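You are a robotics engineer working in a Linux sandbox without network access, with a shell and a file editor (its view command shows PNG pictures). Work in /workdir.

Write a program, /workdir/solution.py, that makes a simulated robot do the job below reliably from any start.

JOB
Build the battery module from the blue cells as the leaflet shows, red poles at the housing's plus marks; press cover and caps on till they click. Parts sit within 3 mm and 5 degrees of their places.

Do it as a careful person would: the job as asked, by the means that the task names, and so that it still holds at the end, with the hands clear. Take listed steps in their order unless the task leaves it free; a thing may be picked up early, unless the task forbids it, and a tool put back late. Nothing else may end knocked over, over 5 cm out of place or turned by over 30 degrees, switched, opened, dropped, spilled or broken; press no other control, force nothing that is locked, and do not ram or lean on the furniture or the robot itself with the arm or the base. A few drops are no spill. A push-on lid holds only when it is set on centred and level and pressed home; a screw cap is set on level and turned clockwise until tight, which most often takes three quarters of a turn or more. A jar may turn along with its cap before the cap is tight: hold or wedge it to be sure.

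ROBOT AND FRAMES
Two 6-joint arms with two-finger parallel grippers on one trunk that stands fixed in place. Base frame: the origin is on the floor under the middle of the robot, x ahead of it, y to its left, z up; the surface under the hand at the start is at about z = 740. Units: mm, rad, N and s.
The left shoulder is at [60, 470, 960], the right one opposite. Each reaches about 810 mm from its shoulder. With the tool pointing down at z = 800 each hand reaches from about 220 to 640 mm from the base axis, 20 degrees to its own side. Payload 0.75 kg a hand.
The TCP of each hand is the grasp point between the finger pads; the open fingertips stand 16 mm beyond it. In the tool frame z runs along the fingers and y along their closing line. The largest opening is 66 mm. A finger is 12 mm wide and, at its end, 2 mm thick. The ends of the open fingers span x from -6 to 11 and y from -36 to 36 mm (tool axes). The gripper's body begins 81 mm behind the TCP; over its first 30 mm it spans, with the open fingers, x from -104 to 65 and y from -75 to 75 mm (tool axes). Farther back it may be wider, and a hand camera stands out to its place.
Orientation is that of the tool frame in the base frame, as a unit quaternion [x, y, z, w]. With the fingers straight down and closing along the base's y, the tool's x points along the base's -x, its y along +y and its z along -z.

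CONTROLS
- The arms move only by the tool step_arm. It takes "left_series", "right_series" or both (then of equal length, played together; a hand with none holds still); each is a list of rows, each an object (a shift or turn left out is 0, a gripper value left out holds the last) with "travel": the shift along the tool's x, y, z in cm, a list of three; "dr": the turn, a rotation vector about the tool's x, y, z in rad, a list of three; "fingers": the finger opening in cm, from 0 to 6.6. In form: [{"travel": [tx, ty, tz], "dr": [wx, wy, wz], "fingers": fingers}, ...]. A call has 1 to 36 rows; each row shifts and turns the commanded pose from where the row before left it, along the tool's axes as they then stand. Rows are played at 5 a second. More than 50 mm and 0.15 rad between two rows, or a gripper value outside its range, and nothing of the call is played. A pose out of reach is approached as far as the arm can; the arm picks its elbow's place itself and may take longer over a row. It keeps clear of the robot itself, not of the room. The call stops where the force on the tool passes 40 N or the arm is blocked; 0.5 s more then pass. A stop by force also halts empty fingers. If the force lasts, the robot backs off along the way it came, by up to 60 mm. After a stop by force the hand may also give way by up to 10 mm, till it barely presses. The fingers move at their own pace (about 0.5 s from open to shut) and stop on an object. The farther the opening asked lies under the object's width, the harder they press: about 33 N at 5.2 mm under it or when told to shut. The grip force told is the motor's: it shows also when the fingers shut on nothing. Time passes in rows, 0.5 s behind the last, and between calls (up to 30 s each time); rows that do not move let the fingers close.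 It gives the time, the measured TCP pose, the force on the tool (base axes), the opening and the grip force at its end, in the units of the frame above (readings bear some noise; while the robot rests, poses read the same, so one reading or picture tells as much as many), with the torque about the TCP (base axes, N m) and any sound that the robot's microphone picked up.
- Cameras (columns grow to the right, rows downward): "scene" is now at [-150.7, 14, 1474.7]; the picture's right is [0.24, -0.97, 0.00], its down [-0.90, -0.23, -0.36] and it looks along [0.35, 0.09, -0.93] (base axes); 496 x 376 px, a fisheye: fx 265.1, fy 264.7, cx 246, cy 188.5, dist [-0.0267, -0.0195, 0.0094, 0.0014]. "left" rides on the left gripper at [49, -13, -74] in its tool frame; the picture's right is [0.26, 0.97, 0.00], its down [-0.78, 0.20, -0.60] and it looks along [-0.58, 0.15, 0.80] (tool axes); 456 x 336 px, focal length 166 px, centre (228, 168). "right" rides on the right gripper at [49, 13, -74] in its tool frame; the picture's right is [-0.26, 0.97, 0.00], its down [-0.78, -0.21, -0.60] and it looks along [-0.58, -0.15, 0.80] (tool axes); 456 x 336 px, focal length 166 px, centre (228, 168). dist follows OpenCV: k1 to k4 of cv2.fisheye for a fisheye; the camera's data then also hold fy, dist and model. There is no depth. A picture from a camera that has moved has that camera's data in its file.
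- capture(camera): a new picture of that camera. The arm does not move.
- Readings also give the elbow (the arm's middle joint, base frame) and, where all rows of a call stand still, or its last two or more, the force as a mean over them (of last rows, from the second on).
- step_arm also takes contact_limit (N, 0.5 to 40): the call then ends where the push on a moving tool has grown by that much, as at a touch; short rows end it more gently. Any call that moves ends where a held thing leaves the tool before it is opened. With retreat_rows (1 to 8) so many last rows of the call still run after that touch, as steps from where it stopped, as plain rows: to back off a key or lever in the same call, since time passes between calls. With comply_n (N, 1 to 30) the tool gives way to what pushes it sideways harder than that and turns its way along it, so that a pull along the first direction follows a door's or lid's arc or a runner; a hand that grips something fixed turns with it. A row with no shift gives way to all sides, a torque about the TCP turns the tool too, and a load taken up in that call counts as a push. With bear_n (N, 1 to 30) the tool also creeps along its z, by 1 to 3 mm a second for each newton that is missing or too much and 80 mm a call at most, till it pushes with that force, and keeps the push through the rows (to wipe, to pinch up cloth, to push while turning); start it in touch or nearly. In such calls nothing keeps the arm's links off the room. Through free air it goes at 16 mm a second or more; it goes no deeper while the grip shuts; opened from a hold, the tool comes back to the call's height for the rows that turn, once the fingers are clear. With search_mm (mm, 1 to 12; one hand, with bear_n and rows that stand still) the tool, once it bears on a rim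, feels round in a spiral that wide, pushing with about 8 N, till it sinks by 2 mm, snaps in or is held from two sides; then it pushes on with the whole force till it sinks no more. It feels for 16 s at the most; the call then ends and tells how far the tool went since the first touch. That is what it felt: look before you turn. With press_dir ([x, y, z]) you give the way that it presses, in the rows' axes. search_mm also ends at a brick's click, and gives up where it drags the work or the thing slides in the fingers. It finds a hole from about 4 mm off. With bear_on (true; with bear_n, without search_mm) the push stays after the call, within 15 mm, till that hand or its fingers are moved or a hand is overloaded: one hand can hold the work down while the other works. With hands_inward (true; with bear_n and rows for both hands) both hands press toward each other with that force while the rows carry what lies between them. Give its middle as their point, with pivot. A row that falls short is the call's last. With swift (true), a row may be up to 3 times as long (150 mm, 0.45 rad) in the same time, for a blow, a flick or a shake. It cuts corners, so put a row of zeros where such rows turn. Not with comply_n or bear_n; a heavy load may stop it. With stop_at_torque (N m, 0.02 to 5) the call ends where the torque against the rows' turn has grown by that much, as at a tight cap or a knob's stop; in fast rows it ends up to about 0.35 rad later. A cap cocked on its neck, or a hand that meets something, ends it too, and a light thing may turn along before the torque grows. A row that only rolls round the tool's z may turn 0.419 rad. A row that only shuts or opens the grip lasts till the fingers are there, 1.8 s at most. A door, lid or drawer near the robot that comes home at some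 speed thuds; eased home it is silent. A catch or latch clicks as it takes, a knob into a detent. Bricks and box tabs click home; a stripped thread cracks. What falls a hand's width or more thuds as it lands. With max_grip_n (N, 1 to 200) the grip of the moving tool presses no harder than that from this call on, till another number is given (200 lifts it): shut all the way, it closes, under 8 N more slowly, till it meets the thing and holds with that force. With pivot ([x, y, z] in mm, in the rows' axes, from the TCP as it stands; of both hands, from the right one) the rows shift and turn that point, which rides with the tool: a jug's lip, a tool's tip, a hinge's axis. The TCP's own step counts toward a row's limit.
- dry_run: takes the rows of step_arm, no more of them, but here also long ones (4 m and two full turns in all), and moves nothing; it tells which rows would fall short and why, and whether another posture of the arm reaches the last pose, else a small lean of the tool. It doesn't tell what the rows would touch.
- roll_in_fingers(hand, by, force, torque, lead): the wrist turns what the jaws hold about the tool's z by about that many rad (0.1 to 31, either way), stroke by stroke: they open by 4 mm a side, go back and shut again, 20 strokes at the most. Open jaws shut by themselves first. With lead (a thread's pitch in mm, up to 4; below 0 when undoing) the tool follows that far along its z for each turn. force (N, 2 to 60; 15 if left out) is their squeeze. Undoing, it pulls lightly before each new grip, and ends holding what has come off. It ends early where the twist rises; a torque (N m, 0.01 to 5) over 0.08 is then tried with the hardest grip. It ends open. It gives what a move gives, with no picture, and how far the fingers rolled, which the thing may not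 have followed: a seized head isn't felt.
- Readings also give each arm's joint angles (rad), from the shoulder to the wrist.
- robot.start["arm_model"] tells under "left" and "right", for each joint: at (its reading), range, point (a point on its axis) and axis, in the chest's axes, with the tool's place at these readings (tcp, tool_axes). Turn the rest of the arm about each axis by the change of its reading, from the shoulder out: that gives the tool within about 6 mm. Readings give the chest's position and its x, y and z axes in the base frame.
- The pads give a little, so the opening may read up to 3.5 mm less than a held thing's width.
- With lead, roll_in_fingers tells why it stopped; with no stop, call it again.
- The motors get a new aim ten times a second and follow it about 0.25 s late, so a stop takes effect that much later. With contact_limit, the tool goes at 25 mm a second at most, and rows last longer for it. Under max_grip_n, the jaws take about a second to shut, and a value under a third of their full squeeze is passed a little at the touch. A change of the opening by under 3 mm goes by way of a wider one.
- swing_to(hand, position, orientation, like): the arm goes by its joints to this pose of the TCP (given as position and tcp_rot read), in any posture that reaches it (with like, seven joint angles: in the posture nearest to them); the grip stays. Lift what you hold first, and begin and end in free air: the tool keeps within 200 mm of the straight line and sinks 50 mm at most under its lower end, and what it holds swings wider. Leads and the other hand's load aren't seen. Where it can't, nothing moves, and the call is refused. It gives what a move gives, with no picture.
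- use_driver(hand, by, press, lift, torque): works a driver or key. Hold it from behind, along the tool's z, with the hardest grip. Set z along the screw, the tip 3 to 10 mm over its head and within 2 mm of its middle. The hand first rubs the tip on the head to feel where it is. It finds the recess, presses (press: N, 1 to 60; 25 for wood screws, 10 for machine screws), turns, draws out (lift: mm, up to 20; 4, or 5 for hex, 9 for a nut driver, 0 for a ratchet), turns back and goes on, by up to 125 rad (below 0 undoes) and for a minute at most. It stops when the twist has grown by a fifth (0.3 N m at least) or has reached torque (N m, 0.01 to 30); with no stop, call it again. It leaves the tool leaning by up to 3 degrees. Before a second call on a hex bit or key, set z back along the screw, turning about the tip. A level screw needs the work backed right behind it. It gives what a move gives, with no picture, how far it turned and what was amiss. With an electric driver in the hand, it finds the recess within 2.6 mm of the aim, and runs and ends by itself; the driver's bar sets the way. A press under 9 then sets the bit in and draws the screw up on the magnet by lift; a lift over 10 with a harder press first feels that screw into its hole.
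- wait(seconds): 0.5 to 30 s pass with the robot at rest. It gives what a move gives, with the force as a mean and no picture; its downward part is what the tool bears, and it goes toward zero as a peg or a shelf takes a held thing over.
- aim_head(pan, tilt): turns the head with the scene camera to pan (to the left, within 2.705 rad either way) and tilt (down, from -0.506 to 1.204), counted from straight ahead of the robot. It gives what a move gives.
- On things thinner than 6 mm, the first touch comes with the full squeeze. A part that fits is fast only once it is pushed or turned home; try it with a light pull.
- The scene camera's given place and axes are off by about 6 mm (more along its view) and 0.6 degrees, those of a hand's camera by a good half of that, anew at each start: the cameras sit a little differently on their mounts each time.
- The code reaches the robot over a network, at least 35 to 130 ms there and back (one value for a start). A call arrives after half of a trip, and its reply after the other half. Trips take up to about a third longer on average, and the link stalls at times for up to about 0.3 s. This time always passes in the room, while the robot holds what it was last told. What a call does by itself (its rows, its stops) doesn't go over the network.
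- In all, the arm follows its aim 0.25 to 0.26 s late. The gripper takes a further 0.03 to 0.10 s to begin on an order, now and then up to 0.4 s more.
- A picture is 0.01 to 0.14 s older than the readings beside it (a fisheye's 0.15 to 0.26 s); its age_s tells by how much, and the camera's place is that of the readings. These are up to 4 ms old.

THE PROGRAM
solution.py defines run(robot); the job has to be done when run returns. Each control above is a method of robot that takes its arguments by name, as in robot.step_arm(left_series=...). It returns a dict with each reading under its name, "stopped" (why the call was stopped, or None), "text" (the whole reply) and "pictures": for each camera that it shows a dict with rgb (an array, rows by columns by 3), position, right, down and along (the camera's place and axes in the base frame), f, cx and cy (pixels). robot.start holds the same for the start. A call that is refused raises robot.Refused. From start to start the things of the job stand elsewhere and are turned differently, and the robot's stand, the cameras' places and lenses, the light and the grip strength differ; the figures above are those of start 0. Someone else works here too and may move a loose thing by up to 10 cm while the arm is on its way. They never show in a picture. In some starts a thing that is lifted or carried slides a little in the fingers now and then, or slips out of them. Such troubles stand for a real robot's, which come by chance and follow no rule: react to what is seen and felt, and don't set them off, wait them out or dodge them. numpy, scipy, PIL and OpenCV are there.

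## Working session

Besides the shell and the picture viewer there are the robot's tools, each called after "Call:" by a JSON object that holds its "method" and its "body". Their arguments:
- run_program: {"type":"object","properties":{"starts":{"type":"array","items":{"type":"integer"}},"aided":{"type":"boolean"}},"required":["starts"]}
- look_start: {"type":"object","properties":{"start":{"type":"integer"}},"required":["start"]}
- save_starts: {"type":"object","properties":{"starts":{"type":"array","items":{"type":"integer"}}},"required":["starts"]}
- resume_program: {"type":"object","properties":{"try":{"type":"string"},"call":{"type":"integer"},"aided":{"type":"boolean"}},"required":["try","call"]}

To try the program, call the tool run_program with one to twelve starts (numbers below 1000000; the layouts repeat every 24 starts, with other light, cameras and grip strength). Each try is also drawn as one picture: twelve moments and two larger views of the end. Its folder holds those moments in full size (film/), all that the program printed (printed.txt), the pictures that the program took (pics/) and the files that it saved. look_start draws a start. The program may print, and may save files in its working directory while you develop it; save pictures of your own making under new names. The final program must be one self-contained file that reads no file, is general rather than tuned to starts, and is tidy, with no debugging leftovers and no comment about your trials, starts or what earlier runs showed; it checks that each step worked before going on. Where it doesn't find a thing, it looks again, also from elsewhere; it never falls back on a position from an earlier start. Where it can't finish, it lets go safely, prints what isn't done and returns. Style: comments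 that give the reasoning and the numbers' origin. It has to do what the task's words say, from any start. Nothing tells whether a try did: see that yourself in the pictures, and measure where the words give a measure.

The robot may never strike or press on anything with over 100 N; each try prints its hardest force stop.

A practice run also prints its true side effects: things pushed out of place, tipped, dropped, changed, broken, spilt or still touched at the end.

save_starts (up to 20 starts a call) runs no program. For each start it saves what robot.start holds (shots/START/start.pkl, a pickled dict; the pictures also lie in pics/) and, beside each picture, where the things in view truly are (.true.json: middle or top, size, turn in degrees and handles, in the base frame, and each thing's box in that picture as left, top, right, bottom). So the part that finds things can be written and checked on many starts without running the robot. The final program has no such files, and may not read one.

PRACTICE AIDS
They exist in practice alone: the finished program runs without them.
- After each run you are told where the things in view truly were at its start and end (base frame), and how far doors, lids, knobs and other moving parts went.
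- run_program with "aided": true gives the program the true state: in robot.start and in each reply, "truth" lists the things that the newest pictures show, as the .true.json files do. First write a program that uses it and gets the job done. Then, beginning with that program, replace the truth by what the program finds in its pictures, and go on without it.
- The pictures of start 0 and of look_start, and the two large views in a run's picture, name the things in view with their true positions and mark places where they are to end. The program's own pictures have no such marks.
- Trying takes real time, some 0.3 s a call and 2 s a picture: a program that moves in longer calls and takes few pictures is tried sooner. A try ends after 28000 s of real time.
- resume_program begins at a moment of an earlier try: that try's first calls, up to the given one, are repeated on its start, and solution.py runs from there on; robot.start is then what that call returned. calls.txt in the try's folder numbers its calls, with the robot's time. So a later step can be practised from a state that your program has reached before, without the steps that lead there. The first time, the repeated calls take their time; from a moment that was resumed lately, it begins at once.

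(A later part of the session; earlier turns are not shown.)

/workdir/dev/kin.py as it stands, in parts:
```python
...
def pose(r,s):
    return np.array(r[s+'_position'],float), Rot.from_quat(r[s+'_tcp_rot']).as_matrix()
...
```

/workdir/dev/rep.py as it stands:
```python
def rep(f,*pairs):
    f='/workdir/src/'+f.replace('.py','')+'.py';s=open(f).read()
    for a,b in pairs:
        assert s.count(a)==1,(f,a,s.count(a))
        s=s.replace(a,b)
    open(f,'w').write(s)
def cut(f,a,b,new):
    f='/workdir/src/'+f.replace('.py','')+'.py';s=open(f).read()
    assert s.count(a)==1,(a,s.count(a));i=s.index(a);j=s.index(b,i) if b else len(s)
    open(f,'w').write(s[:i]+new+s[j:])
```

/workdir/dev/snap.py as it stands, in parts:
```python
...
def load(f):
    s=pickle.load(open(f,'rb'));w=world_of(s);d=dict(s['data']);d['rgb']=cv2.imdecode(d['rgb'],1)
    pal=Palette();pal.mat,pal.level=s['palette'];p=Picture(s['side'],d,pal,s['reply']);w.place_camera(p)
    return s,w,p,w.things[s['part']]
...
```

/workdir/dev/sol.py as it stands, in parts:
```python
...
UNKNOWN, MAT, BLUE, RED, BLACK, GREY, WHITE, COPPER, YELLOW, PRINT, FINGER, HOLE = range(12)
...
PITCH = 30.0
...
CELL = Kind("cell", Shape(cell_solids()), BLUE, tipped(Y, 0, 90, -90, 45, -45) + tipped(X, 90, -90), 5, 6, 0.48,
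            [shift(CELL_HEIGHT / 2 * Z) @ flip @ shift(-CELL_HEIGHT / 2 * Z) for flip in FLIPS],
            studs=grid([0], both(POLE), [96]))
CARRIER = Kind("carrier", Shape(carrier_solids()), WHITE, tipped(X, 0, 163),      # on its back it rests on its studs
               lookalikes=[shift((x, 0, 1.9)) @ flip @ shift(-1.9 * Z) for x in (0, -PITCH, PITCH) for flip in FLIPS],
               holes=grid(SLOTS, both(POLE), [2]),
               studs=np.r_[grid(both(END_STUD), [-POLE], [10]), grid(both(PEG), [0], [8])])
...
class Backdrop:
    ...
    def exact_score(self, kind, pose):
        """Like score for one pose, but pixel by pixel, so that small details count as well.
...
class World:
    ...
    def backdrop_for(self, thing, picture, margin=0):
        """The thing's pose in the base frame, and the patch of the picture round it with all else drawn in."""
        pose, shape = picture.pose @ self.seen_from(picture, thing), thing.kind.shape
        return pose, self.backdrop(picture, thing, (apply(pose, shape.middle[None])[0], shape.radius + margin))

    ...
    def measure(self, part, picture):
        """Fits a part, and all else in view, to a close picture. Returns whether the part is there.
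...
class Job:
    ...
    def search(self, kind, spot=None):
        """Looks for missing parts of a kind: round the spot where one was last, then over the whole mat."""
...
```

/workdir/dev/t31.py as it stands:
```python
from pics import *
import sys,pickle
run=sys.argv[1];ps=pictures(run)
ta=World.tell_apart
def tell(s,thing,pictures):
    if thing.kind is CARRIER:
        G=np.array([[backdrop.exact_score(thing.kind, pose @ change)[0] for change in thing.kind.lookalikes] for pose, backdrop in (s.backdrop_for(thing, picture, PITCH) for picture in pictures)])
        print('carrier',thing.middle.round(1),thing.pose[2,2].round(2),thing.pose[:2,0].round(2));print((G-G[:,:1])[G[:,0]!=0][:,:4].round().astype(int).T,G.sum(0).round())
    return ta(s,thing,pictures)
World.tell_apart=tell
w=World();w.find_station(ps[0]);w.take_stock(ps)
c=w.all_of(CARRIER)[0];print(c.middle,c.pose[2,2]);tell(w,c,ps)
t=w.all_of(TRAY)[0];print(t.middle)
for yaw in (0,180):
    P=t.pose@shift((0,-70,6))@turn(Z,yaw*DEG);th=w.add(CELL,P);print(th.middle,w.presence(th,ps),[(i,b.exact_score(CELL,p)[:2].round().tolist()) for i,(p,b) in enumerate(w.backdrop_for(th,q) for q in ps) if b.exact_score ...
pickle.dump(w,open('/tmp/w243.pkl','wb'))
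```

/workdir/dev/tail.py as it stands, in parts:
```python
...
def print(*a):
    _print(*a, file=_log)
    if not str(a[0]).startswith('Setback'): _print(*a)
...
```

```bash
cd /workdir/dev; export OMP_NUM_THREADS=1; cat > /tmp/e.py <<'E'
from rep import rep
rep('c_pictures',
('''        if kind is CELL:        # half of a cell''','''        if kind is CARRIER:     # its marks shrink to thin rings in a bright picture: white there says little
            gain = np.maximum(gain, np.where(np.isin(paint[hit], (RED, BLACK)), 0.4, -1))
        if kind is CELL:        # half of a cell'''))
E
PYTHONPATH=. python3 /tmp/e.py; cat ../src/*.py > sol.py; python3 t31.py 024_start243 | head -5; grep -l -E "look#.*carrier.*tilt 1[5-8][0-9]" ../runs/0*/trace.txt; cat > t35.py <<'E'
from snap import *
import re
for tr in sorted(glob.glob('/workdir/runs/02[0-4]*/trace.txt'))+sorted(glob.glob('/workdir/runs/01[89]*/trace.txt')):
    out=[]
    for l in open(tr):
        m=re.search(r'look#(\d+) carrier held=False ok=True.*tilt (\d+)',l)
        if m:
            s,w,p,c=load(tr[:-9]+'snap%03d.pkl'%int(m[1]));w.measure(c,p);pose,b=w.backdrop_for(c,p,PITCH)
            g=np.array([b.exact_score(CARRIER,pose@ch)[0] for ch in CARRIER.lookalikes[:4]])
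            out.append(f"{'FLIPPED' if int(m[2])>90 else ''}{'!' if (c.pose[2,2]<0)!=(int(m[2])>90) else ''}({max(g[1:3])-g[0]:.0f},{g[3]-g[0]:.0f})")
    print(tr[14:26],*out,flush=True)
E
python3 t35.py 2>&1 | cut -c1-150
```

```text
carrier [ 585.9 -104.1  761.7] 1.0 [0.1 1. ]
[[   0    0    0    0    0    0    0    0    0    0    0    0    0    0    0    0]
 [   4  -11  -25    0  -76 -121  -73  -21  -63  -58  -27  -15  -62  -28   -4  -54]
 [   2  -11  -25    4  -76 -121  -73  -21  -63  -58  -27  -15  -62  -28   -4  -54]
 [   3  -12  -40   14  -68 -160  -80  -30  -66  -94  -92  -92 -107  -75    0  -93]] [25260. 24624. 24626. 24267. 19167. 18087. 18088. 19376. 19256. 18079. 18079. 19315.]
../runs/018_start128/trace.txt
../runs/024_start243/trace.txt
020_start161 (-395,-388) (-369,-265)
020_start162 (-190,-158) (-338,-231)
020_start163 (-296,-293) (-299,-201)
020_start164 (-675,-753) (-734,-536)
020_start166 (-788,-1051) (-695,-394)
020_start168 (-54,-94) (-68,-43)
020_start169 (-764,-842) (-678,-475)
020_start170 (-374,-388) (-377,-410) (-355,-243)
020_start171 (-63,-83) (-153,-228) (-1677,-2272) (-210,-195) (-245,-236) (-790,-1019) (-784,-1007) (-336,-455) (-344,-258)
020_start173 (-371,-358) (-313,-160)
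020_start178 (-224,-323) (-517,-592) (-618,-749) (-578,-333)
020_start191 (-400,-527) (-517,-340)
021_start192 (-76,-117) (-70,-46)
021_start194 (-307,-321) (-329,-223)
021_start195 (-682,-647) (-683,-840) (-239,-330) (-285,-219)
021_start197 (-314,-333) (-264,-177) (-131,-95) (-153,-106)
021_start199 (-514,-670) (-565,-734) (-145,-209) (-142,-99)
021_start200 (-1006,-1079) (-1112,-1010)
021_start202 (-249,-348) (-245,-349) (-678,-675) (-707,-515)
021_start204 (-111,-90) (-52,-16)
021_start205
021_start207 (-750,-811) (-718,-498)
021_start214 (-925,-1222) (-653,-365)
021_start215 (-300,-348) (-63,-95) (-891,-857)
022_start50/
022_start55/
022_start58/
022_start63/
024_start241 (-688,-751) (-634,-445)
024_start243 !(4,0) FLIPPED(-7,0) FLIPPED(-295,0) (-28,-56) (5,-25) (-84,-104) (-225,-137)
024_start245 (-343,-328) (-312,-167)
024_start247 (-536,-723) (-452,-647) (-453,-577) (-434,-226)
024_start249 (-492,-518) (-463,-307)
024_start251 (-339,-362) (-335,-216)
024_start253 (-1219,-1153) (-1132,-721) (-1356,-814) (-1373,-814)
024_start255 (-693,-726) (-575,-332)
024_start257 (-325,-333) (-306,-188)
024_start259 (-274,-286) (-301,-168)
024_start261 (-212,-311) (-220,-323) (-658,-869) (-882,-599)
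024_start263 (-497,-671) (-671,-761) (-695,-482)
018_start120 (-70,-120) (-72,-43)
018_start121 (-645,-790) (-691,-446)
018_start122 (-329,-325) (-356,-232)
018_start123 (-608,-558) (-784,-852) (-143,-156) (-187,-99)
018_start128 (-47,-126) (-148,-223) (-1464,-2129) FLIPPED(-284,-4) FLIPPED(-118,0) FLIPPED(-111,0) FLIPPED(-168,0) FLIPPED(-101,0) FLIPPED!(77,-3) FLI
018_start131 (-367,-367) (-308,-148)
018_start133 (-1373,-1289) (-1218,-779)
018_start134 (-293,-322)
018_start135 (-633,-638) (-697,-460)
018_start136 (-1411,-1612) (-1380,-996)
018_start141 (-228,-324) (-189,-325) (-89,-115) (-113,-52)
018_start143 (-371,-508) (-442,-332)
019_start148 (-1719,-1767) (-1663,-1252)
019_start149 (-305,-265) (-219,-184) (-102,-132) (-139,-108)
019_start150 (-1318,-1197) (-106,-216) (-363,-501) (-1039,-1199) (-695,-743) (-641,-440)
019_start151 (-845,-798) (-865,-808) (-342,-427) (-379,-292)
019_start152 (-1242,-1468) (-1373,-1167)
019_start153 (-418,-446) (-372,-211)
019_start154 (-243,-348) (-275,-335) (-680,-628) (-765,-581)
019_start155 (-342,-367) (-342,-239)
019_start156 (-640,-542) (-444,-415)
019_start157 (-1252,-1201) (-1194,-666) (-1334,-713)
019_start158 (-270,-290) (-279,-157)
019_start167 (-417,-562) (-549,-393)
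```

```bash
cd /workdir; ls; ls runs | tail -5; diff -r src /tmp/src_023; cmp solution.py dev/good_023.py && echo same; nproc
```

```text
build.sh
dev
lst.py
pics
runs
shots
solution.py
src
start0
024_start255
024_start257
024_start259
024_start261
024_start263
diff -r src/b_shapes.py /tmp/src_023/b_shapes.py
135,136d134
<     solids += [(grid(both(length), both(width), (3.5, 3.95)) + (sign * END_STUD, 14, 0), WHITE)     # plus and minus
<                for sign, length, width in ((-1, 7, 2), (-1, 2, 7), (1, 7, 2))]
diff -r src/c_pictures.py /tmp/src_023/c_pictures.py
229,232c229,230
<         if kind is CARRIER:     # its marks shrink to thin rings in a bright picture: white there says little
<             gain = np.maximum(gain, np.where(np.isin(paint[hit], (RED, BLACK)), 0.4, -1))
<         if kind is CELL:        # half of a cell is as grey as the tray, and more where it mirrors a lamp
<             return np.array([2 * np.maximum(gain, np.where(self.coarse_paint[hit] == GREY, -0.3, -1)) @ seen, area, 0])
---
>         if kind is CELL:        # cells stand in front of each other, and half of a cell is as grey as the tray
>             return np.array([2 * gain @ seen, area, 0])
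same
2
```

```bash
cd /workdir; cat dev/t35.py; cat dev/tsurv2.py; cat dev/all.sh; sed -n 195,250p src/c_pictures.py
```

```text
from snap import *
import re
for tr in sorted(glob.glob('/workdir/runs/02[0-4]*/trace.txt'))+sorted(glob.glob('/workdir/runs/01[89]*/trace.txt')):
    out=[]
    for l in open(tr):
        m=re.search(r'look#(\d+) carrier held=False ok=True.*tilt (\d+)',l)
        if m:
            s,w,p,c=load(tr[:-9]+'snap%03d.pkl'%int(m[1]));w.measure(c,p);pose,b=w.backdrop_for(c,p,PITCH)
            g=np.array([b.exact_score(CARRIER,pose@ch)[0] for ch in CARRIER.lookalikes[:4]])
            out.append(f"{'FLIPPED' if int(m[2])>90 else ''}{'!' if (c.pose[2,2]<0)!=(int(m[2])>90) else ''}({max(g[1:3])-g[0]:.0f},{g[3]-g[0]:.0f})")
    print(tr[14:26],*out,flush=True)
# replays the surveys of earlier runs and compares with the layout's truth
from pics import *
import sys,time,tsurvey,os
RUNS=[d.split('/')[-1] for d in sorted(glob.glob('/workdir/runs/0[1-9][0-9]_start*')) if int(d.split('/')[-1][:3])>=16 and os.path.exists(d+'/trace.txt')]
a=sys.argv[1]
runs=RUNS[:len(RUNS)//2] if a=='range(48,60)' else RUNS[len(RUNS)//2:] if a=='range(60,72)' else a.split(',')
for run in runs:
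    t=time.time();ps=pictures(run);w=World();w.find_station(ps[0]);w.take_stock(ps);n=len(w.things);w.find_parts(ps,PARTS,unusual=True)
    for th in w.things: th.quality=1 if th.kind in FIXTURES else w.presence(th,ps)
    late=[(t.kind.name,t.middle.round().tolist(),round(t.quality,2)) for t in w.things[n:]]
    a,out=tsurvey.compare(w,tsurvey.truths(tsurvey.load(48+int(run.split('start')[1])%24)))
    print(run,'%.0fs'%(time.time()-t),a[:5],a[-20:],'late' if late else '',late or '',*['\n    '+o for o in out],flush=True)
#!/bin/bash
# all.sh script : runs script on both halves of the layouts
cd /workdir; cat src/*.py > dev/sol.py; cd dev; export OMP_NUM_THREADS=1
python3 $1 "range(48,60)" > /tmp/o1 2>&1 & python3 $1 "range(60,72)" > /tmp/o2 2>&1; wait; cat /tmp/o1 /tmp/o2 | cut -c1-${2:-120}

        depth, paint, _ = cast(scene, self.rays)
        front = depth < self.coarse_depth
        self.coarse_depth[front], self.coarse_paint[front] = depth[front], paint[front]
        self.depth = np.where(widened(self.coarse_paint == FINGER), 0, image(self.coarse_depth).ravel())
        self.known = np.max([self.fits[p] * widened(self.coarse_paint == p) for p in np.unique(self.coarse_paint)], 0)

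    def gain(self, points, paints):
        """For points in the camera's axes: what their paints gain there (-1 to 1), and pixels per mm2, 0 if hidden."""
        distance = np.sqrt(np.einsum("...k,...k", points, points))
        pixels = self.picture.project(points) + (0.5 - self.low).astype(np.float32)
        column, row = pixels[..., 0], pixels[..., 1]
        inside = (column >= 0) & (column < self.size[0]) & (row >= 0) & (row < self.size[1]) & (points[..., 2] > 15)
        index = np.where(inside, np.floor(row) * np.float32(self.size[0]) + column, 0).astype(int)
        index = np.minimum(index, len(self.known) - 1)
        fit = self.fits[paints, index].astype(np.float32)
        gain = (fit - np.maximum(self.known[index], 255 - fit)) / 255
        depth = np.maximum(points[..., 2], 15) if self.picture.bend is None else distance
        return gain, (inside & (distance < self.depth[index] + 4)) * self.picture.focal[0] ** 2 * distance / depth ** 3

    def exact_score(self, kind, pose):
        """Like score for one pose, but pixel by pixel, so that small details count as well.

        A third number tells how much of the area is forfeit because the part's paint goes on all round it.
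        """
        depth, paint, _ = cast([(kind.shape, self.view @ pose)], self.rays)
        hit = np.isfinite(depth)
        gain, density = self.gain(self.rays[hit] * depth[hit, None], paint[hit])
        away = cv2.distanceTransform((~hit).reshape(self.size[::-1] // self.stride).astype(np.uint8), cv2.DIST_L2, 3)
        ring = np.abs(away.ravel() - 4.5 / self.stride) < 2 / self.stride
        spill = self.gain(self.rays[ring] * 100, kind.paint)[0].clip(0).sum() / (ring.sum() + 1)
        seen = (density > 0) * self.stride ** 2
        # Beyond the mat any paint may show, so a part can't be expected to gain much there.
        area = seen @ np.where((self.coarse_paint[hit] == UNKNOWN) & (gain > 0), 0.3, 1)
        if kind is CARRIER:     # its marks shrink to thin rings in a bright picture: white there says little
            gain = np.maximum(gain, np.where(np.isin(paint[hit], (RED, BLACK)), 0.4, -1))
        if kind is CELL:        # half of a cell is as grey as the tray, and more where it mirrors a lamp
            return np.array([2 * np.maximum(gain, np.where(self.coarse_paint[hit] == GREY, -0.3, -1)) @ seen, area, 0])
        return np.array([gain @ seen, area, spill * area])

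    def score(self, shape, poses):
        """The gain and the visible area, both in pixels, for each pose of the shape."""
        poses = (self.view @ poses).astype(np.float32)
        points = apply(poses, shape.spots.astype(np.float32))
        eyes = inv(poses)[:, :3, 3]
        facing = (eyes @ shape.normals.T - (shape.spots * shape.normals).sum(1)).astype(np.float32)
        guess, spot = np.nonzero((facing > 0) & shape.in_view[((eyes - shape.middle) @ OUTLOOKS.T).argmax(1)])
        points = points[guess, spot]
        gain, density = self.gain(points, shape.spot_paints[spot])
        area = density * facing[guess, spot] / np.sqrt(np.einsum("nk,nk->n", points, points)) * shape.spot_area
        return np.array([np.bincount(guess, gain * area, len(poses)), np.bincount(guess, area, len(poses))])


def climb(shape, backdrops, poses, steps, rng, rounds=10):
    """Random hill climbing from several poses at once, with shrinking steps and ever fewer survivors.
```

```bash
cd /workdir; grep -n "lookalikes" src/*.py; cat src/*.py > dev/sol.py; cd dev; export OMP_NUM_THREADS=1; grep -n "carrier" ../runs/018_start128/trace.txt | cut -c1-200 | head -30
```

```text
src/b_shapes.py:204:    lookalikes: list = ()                           # changes of pose that only small details give away; first, none
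src/b_shapes.py:230:               lookalikes=[shift((x, 0, 1.9)) @ flip @ shift(-1.9 * Z) for x in (0, -PITCH, PITCH) for flip in FLIPS],
src/d_world.py:362:        if not kind.lookalikes:
src/d_world.py:367:                 for change in kind.lookalikes]
src/d_world.py:456:        gains = sum(np.array([backdrop.exact_score(thing.kind, pose @ change)[0] for change in thing.kind.lookalikes])
src/d_world.py:460:        thing.pose = thing.pose @ thing.kind.lookalikes[gains.argmax()]
src/d_world.py:508:                if part.kind.lookalikes and self.tell_apart(part, [picture]):
src/d_world.py:565:                if thing.kind.lookalikes and kinds:
246: LEG carrier [333. -62. 750.] up1.00 left cost 12.1 home False stop [303. 387.] rough False w58.4 lean 13
250:    look#41 carrier held=False ok=True pres 0.56 agree 0.00/0.67 d [-10.6  27.4   0.1] [ 2.9 -1.3 -0. ] true [  92. -183.    3.] yaw -1 tilt 0 err [30.2  0.3 -0.2]
251:Setback: the carrier lies otherwise than was thought
252: LEG carrier [306. -72. 749.] up1.00 right cost 5.6 home True stop None rough False w58.4 lean 29
258:    look#42 carrier held=False ok=True pres 0.84 agree 0.54 d [-0.   0.4  0.5] [ 0.5  1.3 -0.1] true [  92. -183.    3.] yaw -1 tilt 0 err [30.1 -0.   0.3]
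264:    look#43 carrier held=True ok=True pres 0.66 agree 0.45 d [ 1.8 -0.3  0.4] [-0.5 -0.3  0. ] true [  91. -181.   47.] yaw -1 tilt 0 err [29.1 -1.5  1.1]
268:    look#44 carrier held=True ok=True pres 0.52 agree 0.37 d [ 0.2  0.  -0. ] [-0.2  0.   0.1] true [ 31.   1. 128.] yaw 0 tilt 0 err [-29.8   0.2   0.5]
272:    look#45 carrier held=True ok=False pres 0.52 agree 0.09 d [0. 0. 0.] [0. 0. 0.] true [ 29.   1. 108.] yaw 0 tilt 3 err [-29.8   0.6   1.3]
273:Setback: the carrier doesn't sit in the hand as it should
276:    look#46 carrier held=True ok=False pres 0.73 agree 0.12 d [0. 0. 0.] [0. 0. 0.] true [434. -64.  47.] yaw 55 tilt 3 err [-17.6 -23.6   1.3]
282:    look#47 carrier held=False ok=False pres 0.66 agree 0.14 d [0. 0. 0.] [0. 0. 0.] true [431. -63.  14.] yaw 55 tilt 14 err [-14.8 -24.4   0.5]
283:Setback: the carrier did not stay where it was put
291:SEARCHED carrier [ 403.5 -365.7  760.2] -> [([425.0, -382.0, 747.0], np.float64(-0.98))]  true [431. -63.  14.] yaw 55 tilt 14 err [  1.3  -3.2 -12.6]
292: LEG carrier [ 425. -382.  747.] up-0.98 right cost 32.4 home False stop None rough True w59 lean 31
295:    look#48 carrier held=False ok=True pres 0.82 agree 0.84 d [ 1.  -0.4  1.2] [-3.8  0.9  0.5] true [431. -63.  14.] yaw 55 tilt 14 err [  2.3  -2.6 -13.8]
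305:    look#49 carrier held=True ok=False pres 0.16 agree 0.08 d [0. 0. 0.] [0. 0. 0.] true [428. -60.  42.] yaw 57 tilt 28 err [-7.3  1.3 -1.8]
306:Setback: the carrier doesn't sit in the hand as it should
310:    look#50 carrier held=True ok=False pres -0.48 agree 0.02/0.02/0.01 d [0. 0. 0.] [0. 0. 0.] true [446. -87. 159.] yaw 67 tilt 120 err [ -2.  -14.    0.7]
316:    look#51 carrier held=False ok=False pres -0.54 agree 0.01/0.03/0.07 d [0. 0. 0.] [0. 0. 0.] true [ 422. -128.   -2.] yaw 59 tilt 162 err [ 21.1  27.2 115.7]
317:Setback: the carrier did not stay where it was put
325:SEARCHED carrier [ 390.4 -392.7  859.4] -> [([362.0, -372.0, 761.0], np.float64(1.0))]  true [ 422. -128.   -2.] yaw 59 tilt 162 err [ 0.2 -1.3 16.9]
326: LEG carrier [ 362. -372.  761.] up1.00 right cost 6.7 home True stop None rough False w58.4 lean 29
329:    look#52 carrier held=False ok=True pres 0.82 agree 0.60/0.58 d [-1.4 -0.3 -2.7] [-17.1   1.7   0.3] true [ 422. -128.   -2.] yaw 59 tilt 162 err [ 2.7 -1.6 13.7]
330:Setback: the carrier lies otherwise than was thought
331: LEG carrier [ 361. -375.  757.] up0.95 right cost 17.2 home False stop [ 352. -370.] rough True w59 lean 18
334:    look#53 carrier held=False ok=True pres 0.91 agree 0.71 d [ 0.7  0.1 -0.2] [ 0.4 -0.1 -0. ] true [ 422. -128.   -2.] yaw 59 tilt 162 err [ 2.3 -2.2 13.5]
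340:    look#54 carrier held=True ok=True pres 0.91 agree 0.07/0.60 d [9.4 0.7 4. ] [   8.    -0.2 -178.7] true [ 427. -140.   43.] yaw 74 tilt 162 err [ 3.  -1.6 13.2]
343:    look#55 carrier held=True ok=True pres 0.85 agree 0.51 d [-0.1  0.  -0.2] [-0.1 -0.1  0. ] true [ 420. -140.   33.] yaw 19 tilt 179 err [-0.4 -0.2 13.7]
349:    look#56 carrier held=False ok=True pres 0.86 agree 0.49 d [1.1 2.1 2.1] [ 8.7 -0.9 -0.6] true [ 421. -141.   -2.] yaw 18 tilt 162 err [-1.8  2.7  7.9]
350: LEG carrier [ 353. -369.  752.] up0.99 right cost 11.3 home True stop None rough False w58.4 lean 23
```

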